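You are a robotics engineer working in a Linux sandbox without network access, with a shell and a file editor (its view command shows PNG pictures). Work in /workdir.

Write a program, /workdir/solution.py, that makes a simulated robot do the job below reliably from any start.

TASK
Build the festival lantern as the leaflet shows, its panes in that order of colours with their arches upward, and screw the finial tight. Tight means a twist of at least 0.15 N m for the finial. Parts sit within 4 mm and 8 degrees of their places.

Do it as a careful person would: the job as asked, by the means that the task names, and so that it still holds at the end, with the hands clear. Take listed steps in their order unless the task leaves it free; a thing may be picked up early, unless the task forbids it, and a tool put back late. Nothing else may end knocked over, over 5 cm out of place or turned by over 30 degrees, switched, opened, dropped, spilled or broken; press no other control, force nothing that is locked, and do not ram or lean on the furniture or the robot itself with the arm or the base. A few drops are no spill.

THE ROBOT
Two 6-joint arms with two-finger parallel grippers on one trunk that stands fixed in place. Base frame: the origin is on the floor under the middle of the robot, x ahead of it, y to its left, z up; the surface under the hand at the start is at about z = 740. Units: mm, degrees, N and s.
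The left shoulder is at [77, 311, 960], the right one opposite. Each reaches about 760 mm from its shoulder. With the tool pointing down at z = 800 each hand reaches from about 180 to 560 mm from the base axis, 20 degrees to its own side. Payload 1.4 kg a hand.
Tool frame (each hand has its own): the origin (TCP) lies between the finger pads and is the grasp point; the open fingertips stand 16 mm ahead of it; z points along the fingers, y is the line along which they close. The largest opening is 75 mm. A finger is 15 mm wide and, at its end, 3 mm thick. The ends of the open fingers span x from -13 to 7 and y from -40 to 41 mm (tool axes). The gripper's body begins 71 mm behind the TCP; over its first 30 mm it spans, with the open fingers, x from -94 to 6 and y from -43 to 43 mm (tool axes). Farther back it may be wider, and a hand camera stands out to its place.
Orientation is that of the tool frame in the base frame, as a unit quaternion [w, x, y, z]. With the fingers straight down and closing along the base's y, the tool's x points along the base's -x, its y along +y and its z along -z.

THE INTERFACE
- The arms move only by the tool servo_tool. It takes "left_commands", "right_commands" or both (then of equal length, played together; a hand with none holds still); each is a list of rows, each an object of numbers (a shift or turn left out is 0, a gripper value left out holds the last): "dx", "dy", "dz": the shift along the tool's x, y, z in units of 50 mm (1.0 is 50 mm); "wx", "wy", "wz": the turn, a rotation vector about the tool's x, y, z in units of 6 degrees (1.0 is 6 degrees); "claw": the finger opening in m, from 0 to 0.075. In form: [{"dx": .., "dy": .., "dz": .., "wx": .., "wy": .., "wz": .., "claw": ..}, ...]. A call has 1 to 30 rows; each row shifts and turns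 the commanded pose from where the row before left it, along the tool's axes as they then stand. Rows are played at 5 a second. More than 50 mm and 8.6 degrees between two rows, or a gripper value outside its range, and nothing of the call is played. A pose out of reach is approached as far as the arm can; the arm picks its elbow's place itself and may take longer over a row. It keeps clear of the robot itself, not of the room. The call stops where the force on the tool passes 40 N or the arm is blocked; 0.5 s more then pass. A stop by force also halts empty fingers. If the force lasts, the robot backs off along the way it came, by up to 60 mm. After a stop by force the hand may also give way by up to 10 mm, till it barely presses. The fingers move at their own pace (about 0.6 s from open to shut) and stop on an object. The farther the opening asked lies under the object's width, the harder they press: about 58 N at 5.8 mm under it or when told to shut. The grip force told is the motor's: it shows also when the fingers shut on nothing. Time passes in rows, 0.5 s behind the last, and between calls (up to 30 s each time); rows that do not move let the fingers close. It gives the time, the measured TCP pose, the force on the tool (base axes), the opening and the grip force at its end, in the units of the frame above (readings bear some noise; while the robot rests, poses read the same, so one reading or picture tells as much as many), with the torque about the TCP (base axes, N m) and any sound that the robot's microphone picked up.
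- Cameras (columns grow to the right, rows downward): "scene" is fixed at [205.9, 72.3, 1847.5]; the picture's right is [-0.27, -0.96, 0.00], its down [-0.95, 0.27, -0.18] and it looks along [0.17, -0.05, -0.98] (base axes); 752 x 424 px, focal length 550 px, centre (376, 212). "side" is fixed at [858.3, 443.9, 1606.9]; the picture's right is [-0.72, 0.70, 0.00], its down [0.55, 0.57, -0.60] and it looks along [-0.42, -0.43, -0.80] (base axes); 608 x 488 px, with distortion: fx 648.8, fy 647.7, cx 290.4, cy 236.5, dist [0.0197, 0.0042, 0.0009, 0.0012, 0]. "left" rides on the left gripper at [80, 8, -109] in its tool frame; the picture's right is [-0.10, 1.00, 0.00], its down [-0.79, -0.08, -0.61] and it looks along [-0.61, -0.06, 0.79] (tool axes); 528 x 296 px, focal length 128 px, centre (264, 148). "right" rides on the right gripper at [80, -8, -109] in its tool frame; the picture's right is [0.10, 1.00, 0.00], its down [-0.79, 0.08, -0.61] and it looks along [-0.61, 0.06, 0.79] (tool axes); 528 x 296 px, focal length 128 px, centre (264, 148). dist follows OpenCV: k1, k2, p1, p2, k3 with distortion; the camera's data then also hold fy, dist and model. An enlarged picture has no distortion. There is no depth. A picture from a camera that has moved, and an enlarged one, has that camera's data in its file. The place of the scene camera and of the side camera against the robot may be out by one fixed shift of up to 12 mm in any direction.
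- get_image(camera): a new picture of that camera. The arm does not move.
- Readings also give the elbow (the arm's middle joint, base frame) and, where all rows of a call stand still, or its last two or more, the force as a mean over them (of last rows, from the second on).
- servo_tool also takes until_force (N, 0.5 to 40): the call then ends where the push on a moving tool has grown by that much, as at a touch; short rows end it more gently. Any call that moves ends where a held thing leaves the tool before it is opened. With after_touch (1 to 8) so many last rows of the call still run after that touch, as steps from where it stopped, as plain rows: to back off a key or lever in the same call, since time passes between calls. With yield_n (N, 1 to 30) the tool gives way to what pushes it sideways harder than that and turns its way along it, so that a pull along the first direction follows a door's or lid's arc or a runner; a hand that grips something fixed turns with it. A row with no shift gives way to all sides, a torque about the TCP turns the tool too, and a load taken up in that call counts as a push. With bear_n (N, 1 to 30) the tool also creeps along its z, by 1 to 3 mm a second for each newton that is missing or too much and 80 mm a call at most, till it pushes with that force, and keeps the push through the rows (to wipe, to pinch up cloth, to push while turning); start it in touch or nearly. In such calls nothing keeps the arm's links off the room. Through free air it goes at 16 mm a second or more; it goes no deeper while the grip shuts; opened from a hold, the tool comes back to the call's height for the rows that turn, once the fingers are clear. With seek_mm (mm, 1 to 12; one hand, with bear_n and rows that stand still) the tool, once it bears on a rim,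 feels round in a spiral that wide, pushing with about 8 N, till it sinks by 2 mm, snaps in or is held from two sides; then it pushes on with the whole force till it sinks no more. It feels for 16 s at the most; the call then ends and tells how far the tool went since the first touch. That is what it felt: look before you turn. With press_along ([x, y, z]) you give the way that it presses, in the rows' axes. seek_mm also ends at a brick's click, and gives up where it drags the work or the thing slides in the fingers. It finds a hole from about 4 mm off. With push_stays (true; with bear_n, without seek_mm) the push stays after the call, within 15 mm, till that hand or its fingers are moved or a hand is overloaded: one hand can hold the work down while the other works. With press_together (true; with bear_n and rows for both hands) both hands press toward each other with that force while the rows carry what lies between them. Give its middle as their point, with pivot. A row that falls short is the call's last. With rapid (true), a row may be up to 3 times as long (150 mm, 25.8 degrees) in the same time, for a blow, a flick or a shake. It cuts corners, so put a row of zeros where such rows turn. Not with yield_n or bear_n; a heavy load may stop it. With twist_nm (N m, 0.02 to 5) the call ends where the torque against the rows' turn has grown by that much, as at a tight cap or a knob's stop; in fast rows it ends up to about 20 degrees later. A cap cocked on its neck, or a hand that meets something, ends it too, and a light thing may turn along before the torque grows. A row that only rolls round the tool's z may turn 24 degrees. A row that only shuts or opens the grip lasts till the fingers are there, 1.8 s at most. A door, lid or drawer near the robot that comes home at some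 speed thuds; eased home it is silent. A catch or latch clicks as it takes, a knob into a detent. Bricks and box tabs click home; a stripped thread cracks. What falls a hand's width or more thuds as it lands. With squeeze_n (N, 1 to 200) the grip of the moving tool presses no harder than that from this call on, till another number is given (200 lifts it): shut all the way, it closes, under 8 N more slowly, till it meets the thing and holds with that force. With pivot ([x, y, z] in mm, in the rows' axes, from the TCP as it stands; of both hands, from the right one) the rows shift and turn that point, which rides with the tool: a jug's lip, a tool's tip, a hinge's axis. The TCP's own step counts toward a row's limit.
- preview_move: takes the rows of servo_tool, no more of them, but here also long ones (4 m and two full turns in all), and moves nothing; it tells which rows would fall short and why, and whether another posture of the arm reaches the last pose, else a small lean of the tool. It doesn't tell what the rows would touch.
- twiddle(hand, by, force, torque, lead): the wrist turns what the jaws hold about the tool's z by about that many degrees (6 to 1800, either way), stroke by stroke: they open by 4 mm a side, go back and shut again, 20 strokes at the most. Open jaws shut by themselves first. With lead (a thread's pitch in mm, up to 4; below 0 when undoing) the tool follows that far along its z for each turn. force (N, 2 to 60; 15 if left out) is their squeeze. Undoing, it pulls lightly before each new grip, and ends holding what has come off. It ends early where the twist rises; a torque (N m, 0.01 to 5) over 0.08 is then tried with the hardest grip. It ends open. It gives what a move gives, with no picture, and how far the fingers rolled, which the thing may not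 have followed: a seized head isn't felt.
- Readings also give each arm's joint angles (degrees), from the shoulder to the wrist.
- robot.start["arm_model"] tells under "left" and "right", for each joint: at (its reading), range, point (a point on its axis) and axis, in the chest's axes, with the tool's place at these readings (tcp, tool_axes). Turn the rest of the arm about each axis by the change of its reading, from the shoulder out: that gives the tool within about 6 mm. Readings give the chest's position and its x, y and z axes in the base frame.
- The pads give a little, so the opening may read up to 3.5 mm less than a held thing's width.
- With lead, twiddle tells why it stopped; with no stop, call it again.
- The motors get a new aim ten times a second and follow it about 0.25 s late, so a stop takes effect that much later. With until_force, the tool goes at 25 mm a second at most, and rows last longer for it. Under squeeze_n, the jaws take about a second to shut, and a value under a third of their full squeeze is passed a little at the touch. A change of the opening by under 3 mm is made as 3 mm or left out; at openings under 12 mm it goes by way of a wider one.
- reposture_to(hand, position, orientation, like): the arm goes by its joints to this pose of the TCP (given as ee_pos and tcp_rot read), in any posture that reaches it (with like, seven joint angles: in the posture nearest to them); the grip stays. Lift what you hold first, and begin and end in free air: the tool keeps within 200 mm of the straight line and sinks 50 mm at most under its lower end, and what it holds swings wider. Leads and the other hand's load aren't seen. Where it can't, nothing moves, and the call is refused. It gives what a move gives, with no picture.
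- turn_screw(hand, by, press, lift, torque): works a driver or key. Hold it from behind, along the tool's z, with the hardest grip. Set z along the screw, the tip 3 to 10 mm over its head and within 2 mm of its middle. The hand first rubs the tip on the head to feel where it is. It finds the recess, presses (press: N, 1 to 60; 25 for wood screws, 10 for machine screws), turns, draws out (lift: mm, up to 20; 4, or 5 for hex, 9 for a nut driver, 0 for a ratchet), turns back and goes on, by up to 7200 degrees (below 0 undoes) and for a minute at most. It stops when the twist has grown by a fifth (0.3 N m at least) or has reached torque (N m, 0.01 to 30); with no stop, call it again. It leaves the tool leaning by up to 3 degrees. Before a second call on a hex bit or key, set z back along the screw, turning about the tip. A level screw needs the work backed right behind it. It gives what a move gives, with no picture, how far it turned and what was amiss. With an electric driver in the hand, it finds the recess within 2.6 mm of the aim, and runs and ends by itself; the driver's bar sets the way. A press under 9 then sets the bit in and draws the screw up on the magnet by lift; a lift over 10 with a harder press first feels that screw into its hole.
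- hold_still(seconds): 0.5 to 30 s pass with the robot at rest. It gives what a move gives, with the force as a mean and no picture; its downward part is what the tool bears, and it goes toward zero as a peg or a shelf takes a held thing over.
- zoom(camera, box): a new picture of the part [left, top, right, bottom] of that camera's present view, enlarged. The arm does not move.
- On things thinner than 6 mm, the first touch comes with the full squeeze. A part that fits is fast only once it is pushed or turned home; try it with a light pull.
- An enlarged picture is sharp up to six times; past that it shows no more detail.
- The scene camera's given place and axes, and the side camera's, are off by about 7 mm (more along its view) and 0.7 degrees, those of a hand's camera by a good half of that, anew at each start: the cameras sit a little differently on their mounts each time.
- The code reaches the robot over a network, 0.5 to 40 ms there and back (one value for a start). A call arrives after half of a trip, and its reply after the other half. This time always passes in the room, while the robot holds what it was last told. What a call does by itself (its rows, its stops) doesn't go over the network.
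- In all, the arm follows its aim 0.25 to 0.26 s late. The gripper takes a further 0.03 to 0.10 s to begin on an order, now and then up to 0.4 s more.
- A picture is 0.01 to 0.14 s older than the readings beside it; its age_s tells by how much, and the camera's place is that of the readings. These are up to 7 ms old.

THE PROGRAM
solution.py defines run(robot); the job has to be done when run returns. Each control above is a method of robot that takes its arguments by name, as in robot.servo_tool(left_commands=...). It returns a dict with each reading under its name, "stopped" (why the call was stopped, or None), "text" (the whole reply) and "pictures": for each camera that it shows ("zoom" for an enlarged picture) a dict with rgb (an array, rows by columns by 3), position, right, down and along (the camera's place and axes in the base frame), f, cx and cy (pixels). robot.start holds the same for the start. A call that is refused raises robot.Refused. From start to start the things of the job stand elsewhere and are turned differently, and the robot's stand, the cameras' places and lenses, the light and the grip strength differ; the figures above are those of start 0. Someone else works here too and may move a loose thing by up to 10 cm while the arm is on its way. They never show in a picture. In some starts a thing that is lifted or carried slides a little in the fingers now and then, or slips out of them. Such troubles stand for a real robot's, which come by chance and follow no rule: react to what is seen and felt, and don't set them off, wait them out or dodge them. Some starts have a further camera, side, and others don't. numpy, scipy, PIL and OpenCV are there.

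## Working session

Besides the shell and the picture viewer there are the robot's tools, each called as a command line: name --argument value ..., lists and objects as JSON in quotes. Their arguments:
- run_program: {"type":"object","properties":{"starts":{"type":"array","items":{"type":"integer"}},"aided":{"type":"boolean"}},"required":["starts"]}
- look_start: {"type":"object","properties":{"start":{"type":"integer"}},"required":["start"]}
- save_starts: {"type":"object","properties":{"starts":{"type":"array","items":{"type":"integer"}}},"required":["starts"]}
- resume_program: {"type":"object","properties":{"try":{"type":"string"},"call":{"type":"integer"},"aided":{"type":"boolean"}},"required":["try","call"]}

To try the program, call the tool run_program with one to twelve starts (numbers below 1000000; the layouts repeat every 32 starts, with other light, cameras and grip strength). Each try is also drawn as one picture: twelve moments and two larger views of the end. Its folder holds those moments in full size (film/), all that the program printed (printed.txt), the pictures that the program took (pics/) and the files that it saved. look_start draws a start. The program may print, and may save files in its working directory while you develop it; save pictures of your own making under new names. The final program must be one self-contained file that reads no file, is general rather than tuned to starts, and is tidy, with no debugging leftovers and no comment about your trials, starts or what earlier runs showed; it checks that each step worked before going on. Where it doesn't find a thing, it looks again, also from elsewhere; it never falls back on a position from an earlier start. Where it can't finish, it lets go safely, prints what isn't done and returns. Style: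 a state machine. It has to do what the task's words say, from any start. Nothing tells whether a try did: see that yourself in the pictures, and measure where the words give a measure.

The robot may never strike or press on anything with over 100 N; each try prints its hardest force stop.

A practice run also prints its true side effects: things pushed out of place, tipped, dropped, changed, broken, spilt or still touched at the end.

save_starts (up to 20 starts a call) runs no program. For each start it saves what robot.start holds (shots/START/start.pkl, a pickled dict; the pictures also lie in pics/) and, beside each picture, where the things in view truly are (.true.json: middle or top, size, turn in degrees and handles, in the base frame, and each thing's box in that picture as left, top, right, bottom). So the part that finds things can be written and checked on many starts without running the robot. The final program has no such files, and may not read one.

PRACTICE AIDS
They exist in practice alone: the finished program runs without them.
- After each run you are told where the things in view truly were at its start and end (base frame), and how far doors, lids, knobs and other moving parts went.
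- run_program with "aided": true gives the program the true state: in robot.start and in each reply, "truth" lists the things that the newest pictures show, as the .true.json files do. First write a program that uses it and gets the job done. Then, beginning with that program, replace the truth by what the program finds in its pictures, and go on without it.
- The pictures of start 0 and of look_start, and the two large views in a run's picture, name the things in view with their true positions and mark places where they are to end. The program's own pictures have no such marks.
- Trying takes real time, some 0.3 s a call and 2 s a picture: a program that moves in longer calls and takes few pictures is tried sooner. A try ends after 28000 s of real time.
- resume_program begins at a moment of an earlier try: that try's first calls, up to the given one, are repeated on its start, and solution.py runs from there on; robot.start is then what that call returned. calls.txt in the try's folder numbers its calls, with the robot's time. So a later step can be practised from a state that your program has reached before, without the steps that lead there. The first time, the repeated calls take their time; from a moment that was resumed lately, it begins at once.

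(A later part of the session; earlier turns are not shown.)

```bash
cd /workdir && cat src/d_vision.py; cat explib.py
```

```text
# ---------------------------------------------------------------------------- matching models to pictures

def colour_of(rgb):
    """Two colour ratios and the brightness, all as logarithms."""
    logs = np.log(np.asarray(rgb, np.float32) + 6.0)
    return np.stack([logs[..., 0] - logs[..., 1], logs[..., 2] - logs[..., 1], logs[..., 1]], -1)


def mat_colour(rgb):
    """The colour of the blue mat in a picture, which serves as its white balance; None if too little shows."""
    colour = colour_of(cv2.blur(rgb, (5, 5))[::3, ::3]).reshape(-1, 3)
    blue = colour[:, 1] - colour[:, 0]
    colour = colour[(blue > -0.02) & (blue < 0.42) & (colour[:, 1] > 0.0) & (np.abs(colour[:, 2] - 4.55) < 0.55)]
    if len(colour) < 300:
        return None
    return np.median(colour[colour[:, 2] >= np.median(colour[:, 2])], 0)


def likelihood(colour, material):
    """How well colours (relative to the mat's) suit materials, as a logarithm; 0 is no better than chance."""
    off = np.einsum('...ij,...j->...i', COLOUR_WHITEN[material], colour - COLOUR_MEAN[material])
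    return np.maximum(COLOUR_PEAK[material] - 3.5 * np.log1p((off ** 2).sum(-1) / 4.0), 0.0)


class View:
    """A picture, and the body that stands for its camera (x right, y down, z along the view)."""

    def __init__(self, picture, camera, balance):
        self.rgb, self.camera, self.balance = picture['rgb'], camera, balance
        self.f, self.centre = float(picture['f']), np.array([picture['cx'], picture['cy']], float) - 0.5
        self.size = np.array(self.rgb.shape[1::-1])
        self.smooth = cv2.GaussianBlur(self.rgb.astype(np.float32), (0, 0), 0.6)

    def project(self, points):
        local = carry(inverse(self.camera.world), points)
        return self.centre + self.f * local[..., :2] / np.maximum(local[..., 2:], 1e-3)

    def rays(self, pixels):
        flat = (np.asarray(pixels, float) - self.centre) / self.f
        return unit(np.concatenate([flat, np.ones_like(flat[..., :1])], -1)) @ self.camera.world[:3, :3].T

    def on_level(self, pixels, z):
        """The points at height z that show at these pixels."""
        eye, rays = self.camera.world[:3, 3], self.rays(pixels)
        return eye + rays * ((z - eye[2]) / np.minimum(rays[..., 2:], -1e-6))

    def inside(self, pixels, border=0.0):
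        return ((pixels >= border) & (pixels <= self.size - 1 - border)).all(-1)

    def sample(self, pixels):
        pixels = pixels.astype(np.float32)
        return cv2.remap(self.smooth, pixels[..., 0], pixels[..., 1], cv2.INTER_LINEAR, borderMode=cv2.BORDER_REPLICATE)

    def cast(self, bodies, pixels):
        """Distance, material and body number of what the models show at these pixels."""
        eye, rays = self.camera.world[:3, 3], self.rays(pixels)
        depth, material, owner = np.full(len(rays), np.inf), np.zeros(len(rays), int), np.full(len(rays), -1)
        for number, body in enumerate(bodies):
            T = body.world
            local_eye, local_rays = (eye - T[:3, 3]) @ T[:3, :3], rays @ T[:3, :3]
            for solid in body.solids:
                to_middle = solid.middle - local_eye
                beyond = to_middle @ to_middle - solid.reach ** 2
                i = np.flatnonzero(local_rays @ to_middle > (math.sqrt(beyond) if beyond > 0 else -np.inf))
                if len(i):
                    t, face = solid.hit(local_eye, local_rays[i])
                    nearer = t < depth[i]
                    i = i[nearer]
                    depth[i], material[i], owner[i] = t[nearer], face[nearer], number
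        return depth, material, owner

    def outline(self, body, spacing):
        """Points along all edges of a body, about spacing pixels apart, and their directions, in its own frame."""
        eye = carry(inverse(body.world), self.camera.world[:3, 3])
        lines = np.concatenate([solid.lines(eye) for solid in body.solids])
        a, along = lines[:, 0] - eye, unit(lines[:, 1] - lines[:, 0])
        start = (a * along).sum(1)
        far = np.linalg.norm(a - start[:, None] * along, axis=1) + 1e-6
        first = np.arctan2(start, far)
        sweep = np.arctan2(start + np.linalg.norm(lines[:, 1] - lines[:, 0], axis=1), far) - first
        i, share = spread(np.round(sweep * self.f / spacing).astype(int))
        points = [lines[i, 0] + along[i] * (far[i] * np.tan(first[i] + share * sweep[i]) - start[i])[:, None]]
        directions = [along[i]]
        circles = np.concatenate([solid.circles for solid in body.solids])
        size = circles[:, 3] * self.f / np.linalg.norm(circles[:, :3] - eye, axis=1)
        i, share = spread(np.minimum(np.round(2 * math.pi * size / spacing), 200).astype(int))
        cosine, sine = np.cos(2 * math.pi * share), np.sin(2 * math.pi * share)
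        points.append(circles[i, :3] + circles[i, 3:] * np.c_[cosine, sine, 0 * sine])
        directions.append(np.c_[-sine, cosine, 0 * sine])
        return np.concatenate(points), np.concatenate(directions)


def spread(counts):
    """For so many samples on each of several curves: each sample's curve and its share of the way along it."""
    i = np.repeat(np.arange(len(counts)), counts)
    return i, (np.arange(len(i)) - (np.cumsum(counts) - counts)[i] + 0.5) / counts[i]


class Edges:
    """The places where a body's model shows a change of material in a view, and where the picture shows it."""

    REACH = 8

    def __init__(self, view, body, scene, search, spacing):
        self.view, self.body = view, body
        local, directions = view.outline(body, spacing)
        T, eye = body.world, view.camera.world[:3, 3]
        points = carry(T, local)
        pixels = view.project(points)
        i = np.flatnonzero(view.inside(pixels, 3))
        along = unit(view.project(points[i] + 0.01 * directions[i] @ T[:3, :3].T) - pixels[i])
        normal = along[:, ::-1] * [1, -1]
        depth, sides, _ = view.cast(scene, np.r_[pixels[i] - 0.004 * normal, pixels[i] + 0.004 * normal])
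        depth, sides = depth.reshape(2, -1), sides.reshape(2, -1)
        keep = (np.abs(depth.min(0) - np.linalg.norm(points[i] - eye, axis=1)) < 1.2) & DISTINCT[sides[0], sides[1]]
        i, normal, sides = i[keep], normal[keep], sides[:, keep]
        step = max(0.75, search / self.REACH)
        clear = view.cast(scene, np.r_[pixels[i] - 2.6 * step * normal, pixels[i] + 2.6 * step * normal])[1]
        keep = ~DISTINCT[clear.reshape(2, -1), sides].any(0)
        self.index, self.normal, self.sides = i[keep], normal[keep], sides[:, keep]
        self.local, self.found, self.weight = local[self.index], pixels[self.index], np.zeros(len(self.index))
        if len(self.index):
            self.search(step, search)

    def search(self, step, search):
        """Finds the step from the one material to the other across each edge, then its steepest place."""
        half = 3
        offsets = np.arange(-self.REACH - half, self.REACH + half + 1) * step
        rgb = self.view.sample(self.found[:, None] + offsets[:, None] * self.normal[:, None])
        colour = colour_of(rgb) - self.view.balance
        vote = np.tanh((likelihood(colour, self.sides[1][:, None]) - likelihood(colour, self.sides[0][:, None])) / 2)
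        count = len(offsets) - 2 * half
        score = sum(vote[:, half + k:half + k + count] - vote[:, half - k:half - k + count] for k in (1, 2, 3)) / 6
        offsets = offsets[half:-half]
        best = (score - 0.25 * (offsets / search) ** 2).argmax(1)
        self.weight = np.clip((score[np.arange(len(best)), best] - 0.25) / 0.4, 0, 1)
        fine = offsets[best, None] + np.linspace(-3, 3, 13) * step
        rgb = self.view.sample(self.found[:, None] + fine[..., None] * self.normal[:, None])
        change = unit(rgb[:, -3:].mean(1) - rgb[:, :3].mean(1))
        slope = np.maximum(np.einsum('nkc,nc->nk', np.diff(rgb, axis=1), change), 0) ** 2 + 1e-9
        offset = (slope * (fine[:, 1:] + fine[:, :-1]) / 2).sum(1) / slope.sum(1)
        self.found = self.found + offset[:, None] * self.normal

    def misses(self):
        """How far, in pixels, the picture's edges lie from the model's."""
        return ((self.found - self.view.project(carry(self.body.world, self.local))) * self.normal).sum(1)

    def jacobian(self, free):
        """How the model's edges move for steps of the free bodies, each in its own frame."""
        C, points = self.view.camera.world, carry(self.body.world, self.local)
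        seen = carry(inverse(C), points)
        pull = np.c_[self.normal, -(self.normal * seen[:, :2]).sum(1) / seen[:, 2]] * self.view.f / seen[:, 2:]
        pull = pull @ C[:3, :3].T
        columns = []
        for body in free:
            sign, T = self.body.rides_on(body) - self.view.camera.rides_on(body), body.world
            lever = np.cross(points - T[:3, 3], pull) * math.pi / 180
            columns.append(sign * np.c_[pull @ T[:3, :3], lever @ T[:3, :3]])
        return np.concatenate(columns, 1)


class Match:
    """Moves some bodies till the models' edges lie on the pictures' edges.

    free maps each body that may move to how far it may be off: six deviations in its own frame, or a covariance.
    """

    EDGE_NOISE = 1.0

    def __init__(self, views, scene, free, searches, use=None, spacing=5.0):
        self.free = list(free)
        self.start = [body.T.copy() for body in self.free]
        self.prior = np.zeros((6 * len(free), 6 * len(free)))
        for k, doubt in enumerate(free.values()):
            doubt = np.asarray(doubt, float)
            self.prior[6 * k:6 * k + 6, 6 * k:6 * k + 6] = np.linalg.inv(np.diag(doubt ** 2) if doubt.ndim == 1 else doubt)
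        self.covariance = np.linalg.inv(self.prior)
        for search in searches:
            self.edges = [Edges(view, body, scene, search, spacing) for view in views for body in use or scene
                          if body.solids and any(body.rides_on(f) != view.camera.rides_on(f) for f in free)]
            self.edges = [edges for edges in self.edges if len(edges.index)]
            for tolerance in (0.5, 0.3, 0.2, 0.2):
                self.improve(max(0.7, tolerance * search), max(1.0, search / 4))

    def improve(self, tolerance, coarseness):
        drift = np.concatenate([to_step(inverse(start) @ body.T) for start, body in zip(self.start, self.free)])
        normal, pull = self.prior.copy(), -self.prior @ drift
        for edges in self.edges:
            misses, jacobian = edges.misses(), edges.jacobian(self.free)
            weight = edges.weight / (1 + (misses / tolerance) ** 2) ** 2 / (self.EDGE_NOISE * coarseness) ** 2
            normal += jacobian.T @ (jacobian * weight[:, None])
            pull += jacobian.T @ (weight * misses)
        self.covariance = np.linalg.inv(normal)
        for body, step in zip(self.free, (self.covariance @ pull).reshape(-1, 6)):
            body.T = body.T @ from_step(step)

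    def doubt(self, body):
        k = 6 * self.free.index(body)
        return self.covariance[k:k + 6, k:k + 6]

    def support(self, body=None, within=1.5):
        """How many edge points (of a body, or of all) the pictures bear out, and what share of them that is."""
        chosen = [edges for edges in self.edges if body is None or edges.body is body]
        good = sum(float((edges.weight * (np.abs(edges.misses()) < within)).sum()) for edges in chosen)
        return good, good / max(1, sum(len(edges.index) for edges in chosen))

import numpy as np, pickle, cv2
from scipy.spatial.transform import Rotation as Rot
np.set_printoptions(precision=2, suppress=True, linewidth=200)
def q2R(q): return Rot.from_quat([q[1],q[2],q[3],q[0]]).as_matrix()
def rv(v): return Rot.from_rotvec(np.radians(v)).as_matrix()
def lg(R): return np.degrees(Rot.from_matrix(R).as_rotvec())
DOWN=np.diag([-1.,1,-1])
def down(yaw=0,pitch=0,roll=0): return rv([0,0,yaw])@DOWN@rv([0,pitch,0])@rv([roll,0,0])
import math
class Kin:
    def __init__(s,model,chest=np.array([0,0,960.])):
        use=[0,1,3,4,5,6]
        s.q0=np.array(model['at'])[use]; s.lim=np.array(model['range'])[use]
        s.P=np.array(model['point'])[use]+chest; s.A=np.array(model['axis'])[use]; s.A/=np.linalg.norm(s.A,axis=1)[:,None]
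        s.tcp=np.array(model['tcp'])+chest; u,_,v=np.linalg.svd(np.array(model['tool_axes']).T); s.R0=u@v
        s.sg=s.A[0,2]
        s.base=np.array([s.P[0,0],s.P[0,1],s.P[1,2]]); s.r0=np.linalg.norm(s.P[1]-s.base)
        s.L1=np.linalg.norm(s.P[2]-s.P[1]); s.L2=np.linalg.norm(s.P[3]-s.P[2])
        d=s.P[3]-s.P[2]; s.bend=math.degrees(math.acos(d[2]/s.L2))-s.q0[1]-s.q0[2]
        W=s.P[4]+s.A[4]*((s.P[5]-s.P[4])@s.A[4]); s.L3=np.linalg.norm(W-s.P[3]); s.w=s.R0.T@(W-s.tcp)
    def fk(s,q):
        R=np.eye(3); t=np.zeros(3)
        for i in range(6):
            Ri=rv(s.A[i]*(q[i]-s.q0[i])); t=t+R@(s.P[i]-Ri@s.P[i]); R=R@Ri
        return R@s.tcp+t, R@s.R0
    def ik(s,p,R):
        W=p+R@s.w-s.base; a=math.atan2(W[1],W[0]); e=np.array([math.cos(a),math.sin(a),0]); n=np.array([-e[1],e[0],0])
        z=R[:,2]; th=math.atan2(z@e,z[2])%(2*math.pi)
        if th>1.75*math.pi: th-=2*math.pi
        lat=math.asin(np.clip(z@n,-1,1))
        x0=np.array([math.cos(th)*e[0],math.cos(th)*e[1],-math.sin(th)]); y0=np.cross(z,x0)
        roll=math.atan2(R[:,0]@y0,R[:,0]@x0)
        r=W@e-s.r0-s.L3*math.sin(th); h=W[2]-s.L3*math.cos(th); D=math.hypot(r,h)
        c=(D*D-s.L1**2-s.L2**2)/(2*s.L1*s.L2)
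        if abs(c)>1: return None
        b=math.acos(c); q2=math.atan2(r,h)-math.atan2(s.L2*math.sin(b),s.L1+s.L2*c)
        q2=math.degrees(q2); q4=math.degrees(b)-s.bend
        return np.array([s.sg*math.degrees(a),q2,q4,math.degrees(th)-q2-q4,90-s.sg*math.degrees(lat),s.sg*math.degrees(roll)])
    def margin(s,p,R):
        q=s.ik(np.array(p,float),R)
        if q is None: return -99
        m=np.minimum(q-s.lim[:,0],s.lim[:,1]-q); m[2]=min(m[2],q[2]+s.bend-8)
        return m.min()
class X:
    def __init__(s,robot):
        s.r=robot; s.last=robot.start; s.log=[]; s.K={h:Kin(robot.start['arm_model'][h]) for h in ('left','right')} if 'arm_model' in robot.start else None
        s.cmd={h:(np.array(s.last[h+'_ee_pos'],float),q2R(s.last[h+'_tcp_rot'])) for h in ('left','right')}
    def call(s,name,**k):
        r=getattr(s.r,name)(**k)
        if 'left_ee_pos' in r: s.last=r
        s.log.append((name,k,{a:b for a,b in r.items() if a!='pictures'},{c:{a:b for a,b in p.items() if a!='rgb'} for c,p in r.get('pictures',{}).items()},dict(s.cmd)))
        return r
    def pose(s,h): return np.array(s.last[h+'_ee_pos'],float),q2R(s.last[h+'_tcp_rot'])
    def rows(s,h,p,R,step=30,astep=7):
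        p0,R0=s.cmd[h]; p=np.array(p,float); w=lg(R0.T@R)
        n=int(max(1,np.ceil(np.linalg.norm(p-p0)/step),np.ceil(np.linalg.norm(w)/astep)))
        out=[]
        for i in range(n):
            Ri=R0@rv(w*i/n); d=Ri.T@(p-p0)/n/50
            out.append(dict(dx=d[0],dy=d[1],dz=d[2],wx=w[0]/n/6,wy=w[1]/n/6,wz=w[2]/n/6))
        s.cmd[h]=(p,R); return out
    def go(s,h,p,R=None,claw=None,step=30,astep=7,wait=0,quiet=False,**k):
        if R is None: R=s.cmd[h][1]
        p0,R0=s.cmd[h]
        for u in np.linspace(0.1,1,10):
            if s.K and s.K[h].margin(p0+(np.array(p)-p0)*u,R0@rv(lg(R0.T@R)*u))<1: print('UNREACHABLE',h,p,u); return None
        rows=s.rows(h,p,R,step,astep)+[{'dx':0} for _ in range(wait)]
        if claw is not None: rows[0]['claw']=claw/1000
        for i in range(0,len(rows),30):
            r=s.call('servo_tool',**{h+'_commands':[{a:float(b) for a,b in x.items()} for x in rows[i:i+30]]},**k)
        if not quiet: s.show(h)
        if r['stopped']: s.cmd[h]=s.pose(h)
        return r
    def show(s,h):
        pm,Rm=s.pose(h); p,R=s.cmd[h]; r=s.last
        print(h[0],'t',r['time_s'],'cmd',p,'err',pm-p,lg(Rm@R.T),'F',r[h+'_ft_force'],'gap',r[h+'_finger_gap'],r[h+'_gripper_force'],'q',r[h+'_joint angles'],r['stopped'] or '')
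    def save(s): pickle.dump(s.log,open('log.pkl','wb'))
    def zoom_at(s,cam,P,half,pic=None):
        if cam in ('left','right'):
            p,R=s.pose(cam); c=s.r.start['pictures'][cam]; R0=q2R(s.r.start[cam+'_tcp_rot'])
            A=np.array([c['right'],c['down'],c['along']])@R0@R.T; o=p+R@R0.T@(c['position']-s.r.start[cam+'_ee_pos'])
        else:
            c=s.r.start['pictures'][cam]; A=np.array([c['right'],c['down'],c['along']]); o=c['position']
        v=A@(np.array(P)-o); u=np.array([c['cx'],c['cy']])+c['f']*v[:2]/v[2]; H,W=c['rgb'].shape[:2]
        hh=min(half*c['f']/v[2],H/2-1); hw=hh*W/H
        u=np.clip(u,[hw,hh],[W-hw,H-hh])
        return s.call('zoom',camera=cam,box=[float(a) for a in (u[0]-hw,u[1]-hh,u[0]+hw,u[1]+hh)])
    def radial(s,h,p,pitch,dyaw=0):
        return down(np.degrees(np.arctan2(p[1]-(300 if h=='left' else -300),p[0]-60))+dyaw,-pitch)
```

```bash
cd /workdir && cat dev.py kitfit.py bundle.py fingfit.py matc.py; cat G.json; cat e2.py e3.py; ls runs runs/004_start0 shots/0 shots/0/pics
```

```text
import os, pickle, json, glob, sys, time
_src=''.join(open('/workdir/src/'+f).read() for f in ['a_head.py','b_geom.py','b2_colours.py','c_solids.py','d_vision.py'])
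exec(compile(_src,'core','exec'))
np.set_printoptions(precision=2, suppress=True, linewidth=200)
def loadpic(f):
    c=json.load(open(f[:-4]+'.json')); c['rgb']=cv2.imread(f)[:,:,::-1].copy(); return c
def cam_pose(c):
    u,_,v=np.linalg.svd(np.array([c['right'],c['down'],c['along']],float).T); return pose(c['position'],u@v)
def overlay(view,scene,scale=2,match=None,spacing=3):
    im=cv2.resize(view.rgb[:,:,::-1],None,fx=scale,fy=scale,interpolation=cv2.INTER_CUBIC)
    eye=view.camera.world[:3,3]
    for b in scene:
        if not b.solids: continue
        loc,d=view.outline(b,spacing); P=carry(b.world,loc); px=view.project(P); i=np.flatnonzero(view.inside(px))
        if not len(i): continue
        al=unit(view.project(P[i]+.01*d[i]@b.world[:3,:3].T)-px[i]); n=al[:,::-1]*[1,-1]
        dep,_,_=view.cast(scene,np.r_[px[i]-.004*n,px[i]+.004*n]); ok=np.abs(dep.reshape(2,-1).min(0)-np.linalg.norm(P[i]-eye,axis=1))<1.2
        for p in px[i][ok]:
            q=np.round((p+.5)*scale-.5).astype(int); im[q[1]:q[1]+1,q[0]:q[0]+1]=(0,255,0)
    if match:
        for e in match.edges:
            if e.view is view:
                for p,w,m in zip(e.found,e.weight,e.misses()):
                    if w>.3 and abs(m)>1.5: cv2.circle(im,tuple(np.round((p+.5)*scale-.5).astype(int)),1,(0,0,255),-1)
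    return im
def sheet(ims,nc,out):
    H=max(i.shape[0] for i in ims); W=max(i.shape[1] for i in ims)
    ims=[cv2.copyMakeBorder(i,0,H-i.shape[0],0,W-i.shape[1],0) for i in ims]
    while len(ims)%nc: ims.append(ims[0]*0)
    cv2.imwrite(out,np.vstack([np.hstack(ims[i:i+nc]) for i in range(0,len(ims),nc)]))
from dev import *
G=dict(x0=-200,x1=120,y0=-410,y1=410,ba=76.5,bh=12,bt=14,bb=74.5,R=66,so=8.5,si=4.9,sc=6,sh=25,rl=22.7,ri=2.5,ro=5.6,rc=3.5,rh=25,co=26.6,ci=23.8,ch=17,
  px=-100,py=145,py2=200,qy=272,qy2=352,str=9,sth=9,pr=7.5,p0=10,p1=92,pn=4,pc=99,b0=12,b1=15,b2=85,b3=88,ql=25,qo=5.5,qh=9,
  ra=71,rr=45.5,rho=4.5)
try: G.update(json.load(open('/workdir/G.json')))
except Exception: pass
def kit(G):
    g=type('g',(),G); K={}
    K['table']=[Hull(box((-230,-900,-40),(600,500,-9)),'table')]
    K['board']=[Hull(box((g.x0,g.y0,-9),(g.x1,g.y1,0)),'board',[(UP,'mat')])]
    S=[Hull(hexagon(g.ba,0)+hexagon(g.ba,g.bh)+hexagon(g.bb,g.bt),'wood side',[(UP,'wood')])]
    S.append(Lathe([(g.co,g.bt,'brass side'),(g.co,g.ch,'brass'),(g.ci,g.ch,'brass side'),(g.ci,g.bt,'')]))
    for k in range(6):
        S.append(Lathe([(g.so,g.bt,'brass side'),(g.so,g.sh,'brass'),(g.sc,g.sh,'brass'),(g.si,g.sh-(g.sc-g.si),'brass side'),(g.si,g.bt,'')],polar(g.R,30+60*k)))
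        for s in (1,-1):
            a=g.R*math.cos(math.pi/6)
            pts=[(a+s*x,y,z) for x,z in ((g.ri,g.bt),(g.ro,g.bt),(g.ro,g.rh),(g.rc,g.rh),(g.ri,g.rh-(g.rc-g.ri))) for y in (-g.rl,g.rl)]
            S.append(Hull(carry(spun(60*k),pts),'brass side',[(UP,'brass'),(turn([0,0,60*k])@[-s,0,1],'brass')]))
    K['base']=S; S=[]
    for i in range(3):
        for j,(y,q) in enumerate(((g.py,g.qy),(g.py2,g.qy2))):
            x=g.px+75*i
            S.append(Lathe([(g.str,0,'stand'),(g.str,g.sth,'stand'),(5,g.sth,'stand'),(5,0,'')],(x,y,0)))
            for s in (1,-1): S.append(Hull(box((x+s*2.5,q-g.ql,0),(x+s*g.qo,q+g.ql,g.qh)),'stand'))
            K[f'pillar{i}{j}']=[Lathe([(0,0,'gilt'),(4.5,0,'gilt'),(4.5,g.p0,'wood side'),(g.pr,g.p0,'wood side'),(g.pr,g.p1,'wood'),(g.pn,g.p1,'gilt'),(g.pn,g.pc,'gilt'),(0.8,106,'gilt'),(0,106,'')],(x,y,0))]
            c=[['pink','blue'],['blue','green'],['green','pink']][i][j]
            K[f'pane{i}{j}']=[Hull(box((x-2,q-23.5,0),(x+2,q+23.5,86)),c,[((1,0,0),'gilt'),((-1,0,0),'gilt')])]
    K['stands']=S
    K['ring']=[Hull(carry(pose((15,-200,0)),hexagon(g.ra,0)+hexagon(g.ra,12)),'wood side',[(UP,'wood')],[(15,-200,g.rr)]+[(*(polar(g.R,30+60*k)[:2]+[15,-200]),g.rho) for k in range(6)])]
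    return K
W=pose((-465,30,-749))
def groups(run,skip=()):
    out=[]; P=f'/workdir/runs/{run}/pics/'
    for f in sorted(glob.glob(P+'*.png')):
        c=loadpic(f); n=os.path.basename(f)[:-4]
        if n in skip or 'dist' in c: continue
        for o in out:
            if np.abs(np.array(o['pics'][0]['position'])-c['position']).max()<.5 and np.abs(np.array(o['pics'][0]['along'])-c['along']).max()<.003: o['pics'].append(c); o['n'].append(n); break
        else: out.append(dict(pics=[c],n=[n]))
    return out
if __name__=='__main__':
    K=kit(G); scene=[Body(n,s) for n,s in K.items()]
    ims=[]; res=[]
    for o in groups('004_start0',['000_scene','003_zoom','007_zoom','008_zoom','009_zoom','013_zoom','014_zoom','015_zoom','017_zoom','018_zoom']):
        C0=W@cam_pose(o['pics'][0]); cam=Body('cam',T=C0.copy()); bal=mat_colour(o['pics'][0]['rgb'])
        vs=[View(p,cam,bal) for p in o['pics']]; t=time.time()
        m=Match(vs[:1],scene,{cam:[10,10,10,4,4,4]},[24,16,10,6])
        m=Match(vs,scene,{cam:[10,10,10,4,4,4]},[12,6,4])
        print(o['n'],(cam.T[:3,3]-C0[:3,3]),turn_vector(cam.T[:3,:3]@C0[:3,:3].T),np.round(m.support(),2),np.sqrt(np.diag(m.covariance)),round(time.time()-t,1))
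        res.append((o['n'],cam.T))
        if o['n'][0][:3] in ('025','106'): ims+=[overlay(v,scene,1.5,m) for v in vs]
    pickle.dump(res,open('cams.pkl','wb')); sheet(ims,2,'v/a.png')
from kitfit import *
import kitfit
G2=dict(hr=23,hh=16,hc=1,hi=19.7,hf=3,cr=19,chh=32,cc=1.5,fr=4,fz=40,dr=52,d0=5,d1=8,da=48,db=48,dz=8,nr=8,n1=71,nf=10.5,nz=58,sr=3,
 br=13,bhh=12,bc=1.5,bcr=10.5,bi=3.7,bic=5,Fr=13,Fh=15,Fm=5.5,Fmz=22,Ft=35,Fi=3.5,pch=0.8)
for k,v in G2.items(): G.setdefault(k,v)
def loose(G):
    g=type('g',(),G); K={}
    K['holder']=[Lathe([(0,0,'gilt'),(g.hr,0,'gilt'),(g.hr,g.hh-g.hc,'brass'),(g.hr-g.hc,g.hh,'brass'),(g.hi,g.hh,'gilt'),(g.hi,g.hf,'brass'),(0,g.hf,'')])]
    K['candle']=[Lathe([(0,0,'wax'),(g.cr,0,'wax'),(g.cr,g.chh-g.cc,'wax'),(g.cr-g.cc,g.chh,'wax'),(1.5,g.chh,'gilt'),(g.fr,g.fz,'gilt'),(.5,52,'gilt'),(0,52,'')])]
    K['dome']=[Lathe([(0,0,'gilt'),(44,0,'gilt'),(44,g.d0,'gilt'),(g.dr,g.d0,'gilt'),(g.dr,g.d1,'gilt')]+[(g.da*math.cos(a),g.dz+g.db*math.sin(a),'red') for a in np.linspace(0.02,1.25,9)]+[(g.nf,g.dz+g.db*.975,'gilt'),(g.nf,g.nz,'gilt'),(g.nr,g.nz,'brass side'),(g.nr,g.n1,'gilt'),(g.sr,g.n1,'gilt'),(g.sr,88,'gilt'),(1.5,90,'gilt'),(0,90,'')])]
    K['bead']=[Lathe([(g.bi,0,'bead'),(g.bcr,0,'bead'),(g.br,g.bc,'bead'),(g.br,g.bhh-g.bc,'bead'),(g.bcr,g.bhh,'bead'),(g.bic,g.bhh,'bead'),(g.bi,g.bhh-1.2,'finger'),(g.bi,0,'')])]
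    K['finial']=[Lathe([(0,12,'bore'),(g.Fi,12,'bore'),(g.Fi,0,'gilt'),(g.Fr,0,'gilt'),(g.Fr,g.Fh,'gilt'),(g.Fm,g.Fmz,'gilt'),(.9,g.Ft,'gilt'),(0,g.Ft,'')])]
    return K
def allkit(G): return {**kit(G),**loose(G)}
try: LP=pickle.load(open('LP.pkl','rb'))
except Exception: LP=dict(holder=pose((114,71,0)),candle=pose((-221,-161,-9)),dome=pose((-52,-404,0)),bead=pose((101,-426,-9)),finial=pose((-198,-261,13),turn([0,90,0])))
def bundle(allkit,G,LP,views,names,iters=3,doubt=None,sig=1.5):
  G0=dict(G)
  for it in range(iters):
    K=allkit(G); scene=[Body(n,s,LP.get(n,np.eye(4)).copy()) for n,s in K.items()]
    Ks=[allkit({**G,n:G[n]+1e-4}) for n in names]
    lb=[b for b in scene if b.name in LP]; cams=list({id(v.camera):v.camera for v in views}.values())
    free=lb+cams; N=len(names)+6*len(free); H=np.zeros((N,N)); g=np.zeros(N)
    H[np.arange(len(names)),np.arange(len(names))]=1/sig**2; g[:len(names)]=[(G0[n]-G[n])/sig**2 for n in names]
    for k,b in enumerate(free):
        i=len(names)+6*k; H[i:i+6,i:i+6]+=np.diag(1/np.array((doubt or {}).get(b.name,[3,3,3,2,2,2]),float)**2)
    tot=0; good=0; srch=[10,7,5,4][min(it,3)] if iters>3 else 4
    for v in views:
        for b in scene:
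            if b.name=='table': continue
            e=Edges(v,b,scene,srch,4.)
            if not len(e.index): continue
            r=e.misses(); J=np.zeros((len(r),N)); J[:,len(names):]=e.jacobian(free); p0=v.project(carry(b.world,e.local)); n0=len(v.outline(b,4.)[0])
            for k,Kk in enumerate(Ks):
                if all((s.middle==t.middle).all() and (np.array_equal(s.r,t.r) and np.array_equal(s.z,t.z) if isinstance(s,Lathe) else np.array_equal(s.edges,t.edges) and np.array_equal(s.circles,t.circles)) for s,t in zip(Kk[b.name],b.solids)): continue
                loc=v.outline(Body('',Kk[b.name],b.T),4.)[0]
                if len(loc)==n0: J[:,k]=np.clip(((v.project(carry(b.world,loc[e.index]))-p0)*e.normal).sum(1)/1e-4,-30,30)
            w=e.weight/(1+(r/(srch*.4))**2)**2
            H+=J.T@(J*w[:,None]); g+=J.T@(w*r); tot+=len(r); good+=(e.weight*(abs(r)<1)).sum()
    C=np.linalg.inv(H); d=C@g
    for k,n in enumerate(names): G[n]=round(float(G[n]+d[k]),3)
    for k,b in enumerate(free):
        b.T=b.T@from_step(d[len(names)+6*k:][:6])
        if b.name in LP: LP[b.name]=b.T
    print(it,tot,round(good/tot,3))
  print(' '.join(f'{n}={G[n]:.2f}({C[k,k]**.5:.2f})' for k,n in enumerate(names)))
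  for n in LP: print(n,LP[n][:3,3],LP[n][:3,2])
  return scene
if __name__=='__main__':
    cams=dict((tuple(n),T) for n,T in pickle.load(open('cams.pkl','rb'))); views=[]
    for o in groups('004_start0',['000_scene','003_zoom','007_zoom','008_zoom','009_zoom','013_zoom','014_zoom','015_zoom','017_zoom','018_zoom']):
        cam=Body('cam',T=cams[tuple(o['n'])]); bal=mat_colour(o['pics'][0]['rgb'])
        for p,n in zip(o['pics'],o['n']): v=View(p,cam,bal); v.n=n; views.append(v); cam.key=tuple(o['n'])
    K=allkit(G); scene=[Body(n,s,LP.get(n,np.eye(4)).copy()) for n,s in K.items()]
    if not os.path.exists('LP.pkl'):
      for b in scene:
        if b.name in LP: Match(views,scene,{b:[8,8,1,1,1,1] if b.name!='finial' else [1,8,8,10,1,1]},[24,16,10,6]); LP[b.name]=b.T
    names=[n for n in G if n not in ('b0','b1','b2','b3','pch','py','py2','qy','qy2','hr','hh','cr','dr','ra')]
    scene=bundle(allkit,G,LP,views,names,7)
    json.dump(G,open('G.json','w')); pickle.dump(LP,open('LP.pkl','wb')); pickle.dump([(list(v.camera.key),v.camera.T) for v in views],open('cams.pkl','wb'))
    sheet([overlay(v,scene,1.5,spacing=2)[:444,:792] for v in views if v.n[:3] in ('051','056','066','094','123','029','113','071')],2,'v/a.png')
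from bundle import *
def q2R(q): return Rotation.from_quat([q[1],q[2],q[3],q[0]]).as_matrix()
F=dict(xa=-5,t0=1.5,z1=-10,xc=-28,xd=7,t1=6,i1=0,z2=-42,xe=-62,xf=7,t2=27,i2=1.5,i0=0,zt=14.5,xt=5,t1b=6,t2b=24)
def fk(F,gap):
    g=type('g',(),F); S=[]
    for s in (1,-1):
        def sec(z,xa,xb,i,t,tb=None): return [(xa,s*(gap/2+i),z),(xb,s*(gap/2+i),z),(xa,s*(gap/2+(tb or t)),z),(xb,s*(gap/2+t),z)]
        a=sec(16,g.xa,g.xt,g.i0,g.t0)+[(6.3,s*(gap/2+g.i0),g.zt)]; b=sec(g.z1,g.xc,g.xd,g.i1,g.t1); c=sec(g.z2,g.xe,g.xf,g.i2,g.t2)
        S+=[Hull(a+b,'finger'),Hull(b+c,'finger')]
    return S
data=[]; mounts={}
for n in range(6):
    d=f'runs/005_start{n}/'; L=pickle.load(open(d+'log.pkl','rb')); fs=sorted(glob.glob(d+'pics/*zoom.png')); k=0; st=pickle.load(open(f'shots/{n}/start.pkl','rb'))
    for l in L:
        if l[0]=='servo_tool': r=l[2]
        if l[0]=='zoom':
            h=l[1]['camera']; p=loadpic(fs[k]); k+=1
            M=inverse(pose(r[h+'_ee_pos'],q2R(r[h+'_tcp_rot'])))@cam_pose(p)
            if (n,h) not in mounts: mounts[n,h]=Body('m',T=M.copy()); mounts[n,h].M0=M
            data.append((View(p,mounts[n,h],mat_colour(st['pictures'][h]['rgb'])),r[h+'_finger_gap']))
names=[n for n in F if n not in ('t1b','t2b','i0')]; F0=dict(F); free=list(mounts.values())
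for it,srch in enumerate([24,16,10,7,5,4,4,4]):
    N=len(names)+6*len(free); H=np.zeros((N,N)); g=np.zeros(N)
    for k,n in enumerate(names): s=3 if it>1 else .01; H[k,k]=1/s**2; g[k]=(F0[n]-F[n])/s**2
    for k,b in enumerate(free):
        i=len(names)+6*k; w=1/np.array([2.5]*3+[.25]*3)**2; H[i:i+6,i:i+6]+=np.diag(w); g[i:i+6]-=w*to_step(inverse(b.M0)@b.T)
    tot=good=0
    for v,gap in data:
        b=Body('f',fk(F,gap)); blocker=Body('x',[Hull(box((-95,-75,-100),(8,75,-40)),'finger')])
        e=Edges(v,b,[b,blocker],srch,3.); r=e.misses(); J=np.zeros((len(r),N)); J[:,len(names):]=e.jacobian(free); p0=v.project(e.local); l0=v.outline(b,3.)[0]
        for k,n in enumerate(names):
            loc=v.outline(Body('',fk({**F,n:F[n]+1e-4},gap)),3.)[0]
            if len(loc)==len(l0) and np.abs(loc-l0).max()<.01: J[:,k]=((v.project(loc[e.index])-p0)*e.normal).sum(1)/1e-4
        w=e.weight/(1+(r/(srch*.4))**2)**2*np.where(e.local[:,2]>-12,1,.3); H+=J.T@(J*w[:,None]); g+=J.T@(w*r); tot+=len(r); good+=(e.weight*(abs(r)<1)).sum()
    C=np.linalg.inv(H); d=C@g
    for k,n in enumerate(names): F[n]+=d[k]
    for k,b in enumerate(free): b.T=b.T@from_step(d[len(names)+6*k:][:6])
    print(it,tot,good/tot)
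print(' '.join(f'{n}={F[n]:.2f}({C[k,k]**.5:.2f})' for k,n in enumerate(names)))
for k,b in mounts.items(): print(k,b.T[:3,3]-b.M0[:3,3],turn_vector(b.T[:3,:3]@b.M0[:3,:3].T))
print(b.M0, mounts[0,'right'].M0)
sheet([overlay(v,[Body('f',fk(F,gap))],1.5,spacing=3) for v,gap in (data[0],data[3],data[12],data[14])],2,'v/a.png')
from kitfit import *
def origin(n):
    th=json.load(open(f'shots/{n}/pics/000_scene.true.json'))['things']; p=[t['centre'] for t in th if 'pillar' in t['name']]
    for cam in ('side','right','left'):
        try: p+=[t['centre'] for t in json.load(open(f'shots/{n}/pics/000_{cam}.true.json'))['things'] if 'pillar' in t['name']]
        except Exception: pass
    p=np.array(p); return np.array([p[:,0].min()+100,p[:,1].min()-145,749])
if __name__=='__main__':
  K=kit(G); scene=[Body(n,s) for n,s in K.items()]
  for n in range(12):
    st=pickle.load(open(f'shots/{n}/start.pkl','rb')); out=[]
    for h in ('scene','left','right'):
        p=st['pictures'][h]; v=View(p,Body('c',T=pose(-origin(n))@cam_pose(p)),0)
        px=np.mgrid[2:v.size[0]:3,2:v.size[1]:3].reshape(2,-1).T.astype(float); m=v.cast(scene,px)[1]==MATERIAL['mat']
        c=colour_of(v.sample(px[m][None])[0]); b=c[:,1]-c[:,0]; c=c[b>np.percentile(b,60)]
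        mc=mat_colour(p['rgb'])
        out.append(f'{h} {m.sum()} {np.median(c,0)} {mc}')
    print(n,' | '.join(out))
{"x0": -199.824, "x1": 119.601, "y0": -409.436, "y1": 409.786, "ba": 76.212, "bh": 14.127, "bt": 15.619, "bb": 74.673, "R": 66.012, "so": 8.461, "si": 4.805, "sc": 5.424, "sh": 27.622, "rl": 22.653, "ri": 2.244, "ro": 5.664, "rc": 3.653, "rh": 28.117, "co": 26.462, "ci": 23.816, "ch": 20.411, "px": -99.995, "py": 145, "py2": 200, "qy": 272, "qy2": 352, "str": 9.431, "sth": 11.745, "pr": 7.333, "p0": 10.0, "p1": 90.075, "pn": 3.891, "pc": 100.065, "b0": 12, "b1": 15, "b2": 85, "b3": 88, "ql": 22.645, "qo": 5.303, "qh": 10.928, "ra": 71, "rr": 45.791, "rho": 4.471, "hr": 23, "hh": 16, "hc": -0.009, "hi": 19.7, "hf": 3.0, "cr": 19, "chh": 30.651, "cc": 0.883, "fr": 4.523, "fz": 38.442, "dr": 52, "d0": 7.284, "d1": 9.949, "da": 47.59, "db": 36.76, "dz": 15.978, "nr": 8.787, "n1": 67.878, "nf": 11.157, "nz": 54.597, "sr": 2.796, "br": 12.561, "bhh": 14.355, "bc": 3.038, "bcr": 9.088, "bi": 3.538, "bic": 4.791, "Fr": 12.746, "Fh": 13.159, "Fm": 5.977, "Fmz": 18.905, "Ft": 32.823, "Fi": 3.337, "pch": 0.8}def run(robot):
    x=X(robot)
    h='right'
    x.go(h,[480,-250,1020],down(0,-45))
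    x.go(h,[560,-250,1050],down(0,-90))
    x.zoom_at('scene',[440,-250,1050],150)
    for roll in (90,-90):
        x.go(h,[560,-250,1050],down(0,-90))
        x.go(h,[560,-250,1050],down(0,-90)@rv([0,0,roll]))
        x.zoom_at('scene',[440,-250,1050],150)
        x.zoom_at('scene',[520,-250,1050],80)
        x.zoom_at('side',[440,-250,1050],170)
    x.go(h,[560,-250,1050],down(0,-90),claw=0,wait=3)
    x.zoom_at('scene',[520,-250,1050],80)
    x.zoom_at('right',[560,-250,1050],30)
    x.go(h,[480,-250,1020],down(0,-45),claw=75)
    B=np.array([470,-30,765.])
    for p,pit,dy in (([400,-80,880],10,0),([440,-50,830],25,0),([470,-30,850],40,0),([470,-30,830],30,-35),([470,-50,900],30,35),([500,-10,830],45,0)):
        x.go(h,p,x.radial(h,p,pit,dy))
        x.call('get_image',camera=h); x.zoom_at(h,B,85)
    x.go(h,[400,-250,950],down(0,-20))
    for P,hw in (([300,-290,760],30),([560,-450,745],25),([413,-434,790],70),([480,-230,755],90),([244,-191,766],40)):
        for pit,dy in ((15,0),(40,25)):
            p=np.array(P)+[0,0,hw+25]
            R=x.radial(h,p,pit,dy)
            x.go(h,[p[0],p[1],940],R); x.go(h,p,R)
            x.call('get_image',camera=h); x.zoom_at(h,P,hw*1.3)
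            x.go(h,[p[0],p[1],940],R)
    x.go(h,[250,-450,980],down(-20,0))
    h='left'
    for P,hw in (([365,242,790],55),([440,170,800],65),([579,41,757],35),([470,-30,765],85)):
        for pit,dy in ((30,0),(45,-25)):
            p=np.array([P[0],P[1],905.])
            R=x.radial(h,p,pit,dy)
            x.go(h,[p[0],p[1],940],R); x.go(h,p,R)
            x.call('get_image',camera=h); x.zoom_at(h,P,hw*1.3)
            x.go(h,[p[0],p[1],940],R)
    x.go(h,[250,450,980],down(20,0))
    x.call('get_image',camera='scene'); x.zoom_at('scene',B,95); x.call('get_image',camera='side'); x.zoom_at('side',B,95)
    x.zoom_at('side',[440,140,800],90); x.zoom_at('side',[440,280,800],110); x.zoom_at('scene',[480,-230,755],95)
    x.save()
def run(robot):
    x=X(robot)
    for h,p in (('right',[400,-200,930]),('left',[380,330,950])):
        for pit in (85,):
            x.go(h,[p[0]+100,p[1],1050],down(0,-pit))
            for claw in (75,40,15,0):
                x.go(h,[p[0]+100,p[1],1050],down(0,-pit),claw=claw,wait=4)
                x.call('zoom',camera=h,box=[164,110,364,222])
            x.go(h,[p[0]+100,p[1],1050],down(0,-pit),claw=75,wait=4)
            x.call('get_image',camera=h)
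    x.save()
runs:
002_start0
003_start0
004_start0
005_start0
005_start1
005_start2
005_start3
005_start4
005_start5

runs/004_start0:
calls.txt
film
film.png
log.pkl
pics
printed.txt
solution.py

shots/0:
pics
start.pkl

shots/0/pics:
000_left.json
000_left.png
000_left.true.json
000_right.json
000_right.png
000_right.true.json
000_scene.json
000_scene.png
000_scene.true.json
000_side.json
000_side.png
000_side.true.json
```

View /workdir/start0/pics/000_scene.png

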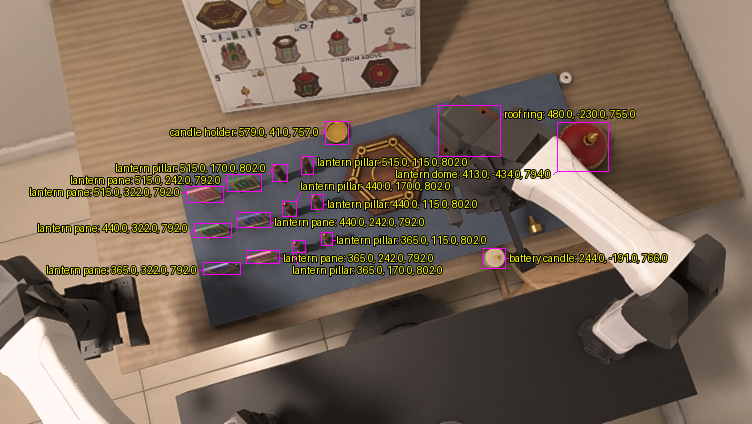

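View /workdir/start0/pics/000_side.png

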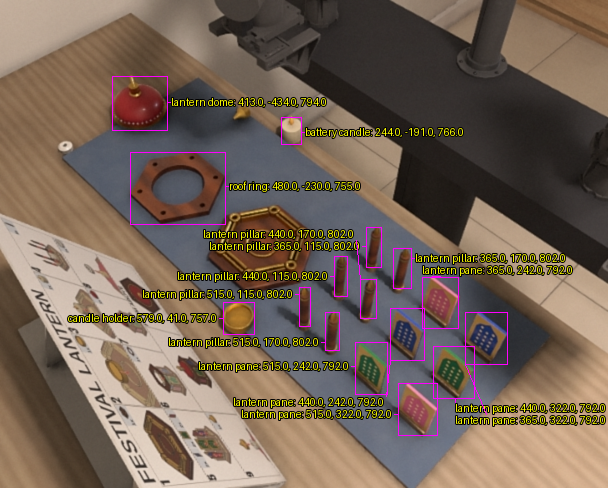

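```bash
cd /workdir && cat tile.py; python3 tile.py v/a.png 3 0.8 shots/{0,1,2,3,4,5,6,7,8,9,10,11}/pics/000_scene.png; ls runs/00[23]_start0/pics | head -50; cat shots/0/pics/000_scene.true.json | head -c 1500
```

```text
import cv2, numpy as np, sys
# usage: tile.py out ncols scale files...
out=sys.argv[1]; nc=int(sys.argv[2]); sc=float(sys.argv[3]); ims=[]
for f in sys.argv[4:]:
    im=cv2.imread(f)
    if im is None: print('missing',f); continue
    im=cv2.resize(im,None,fx=sc,fy=sc,interpolation=cv2.INTER_AREA if sc<1 else cv2.INTER_CUBIC)
    cv2.putText(im,f.split('/')[-1][:-4][:24],(3,12),0,0.45,(0,255,0),1); ims.append(im)
H=max(i.shape[0] for i in ims); W=max(i.shape[1] for i in ims)
ims=[cv2.copyMakeBorder(i,0,H-i.shape[0],0,W-i.shape[1],0) for i in ims]
while len(ims)%nc: ims.append(ims[0]*0)
cv2.imwrite(out,np.vstack([np.hstack(ims[i:i+nc]) for i in range(0,len(ims),nc)]))
runs/002_start0/pics:
000_left.json
000_left.png
000_right.json
000_right.png
000_scene.json
000_scene.png
000_side.json
000_side.png
001_zoom.json
001_zoom.png
002_zoom.json
002_zoom.png
003_zoom.json
003_zoom.png
004_zoom.json
004_zoom.png
005_zoom.json
005_zoom.png
006_zoom.json
006_zoom.png
007_zoom.json
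007_zoom.png
008_zoom.json
008_zoom.png
009_zoom.json
009_zoom.png
010_zoom.json
010_zoom.png
011_zoom.json
011_zoom.png

runs/003_start0/pics:
000_left.json
000_left.png
000_right.json
000_right.png
000_scene.json
000_scene.png
000_side.json
000_side.png
040_right.json
040_right.png
041_zoom.json
041_zoom.png
042_zoom.json
042_zoom.png
045_right.json
045_right.png
046_zoom.json
{"time_s": 0.0, "things": [{"name": "lantern pillar", "centre": [365.0, 115.0, 802.0], "size": [15.0, 15.0, 106.0], "yaw": -90.0, "tilt": 0, "foot_top_z": [749.0, 855.0], "box": [321, 232, 332, 245]}, {"name": "lantern pane", "centre": [365.0, 242.0, 792.0], "size": [47.0, 4.0, 86.0], "yaw": -90.0, "tilt": 0, "foot_top_z": [749.0, 835.0], "box": [246, 250, 279, 263]}, {"name": "lantern pillar", "centre": [440.0, 115.0, 802.0], "size": [15.0, 15.0, 106.0], "yaw": -90.0, "tilt": 0, "foot_top_z": [749.0, 855.0], "box": [311, 194, 323, 209]}, {"name": "lantern pane", "centre": [440.0, 322.0, 792.0], "size": [47.0, 4.0, 86.0], "yaw": -90.0, "tilt": 0, "foot_top_z": [749.0, 835.0], "box": [194, 223, 231, 237]}, {"name": "lantern pillar", "centre": [515.0, 115.0, 802.0], "size": [15.0, 15.0, 106.0], "yaw": -90.0, "tilt": 0, "foot_top_z": [749.0, 855.0], "box": [301, 156, 313, 174]}, {"name": "lantern pane", "centre": [440.0, 242.0, 792.0], "size": [47.0, 4.0, 86.0], "yaw": -90.0, "tilt": 0, "foot_top_z": [749.0, 835.0], "box": [236, 212, 270, 227]}, {"name": "lantern pillar", "centre": [365.0, 170.0, 802.0], "size": [15.0, 15.0, 106.0], "yaw": -90.0, "tilt": 0, "foot_top_z": [749.0, 855.0], "box": [292, 240, 305, 252]}, {"name": "lantern pane", "centre": [515.0, 322.0, 792.0], "size": [47.0, 4.0, 86.0], "yaw": -90.0, "tilt": 0, "foot_top_z": [749.0, 835.0], "box": [186, 186, 223, 202]}, {"name": "lantern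 pillar", "centre": [440.0, 170.0, 802.0], "size": [15.0, 15.0, 106.0], "yaw": -
```

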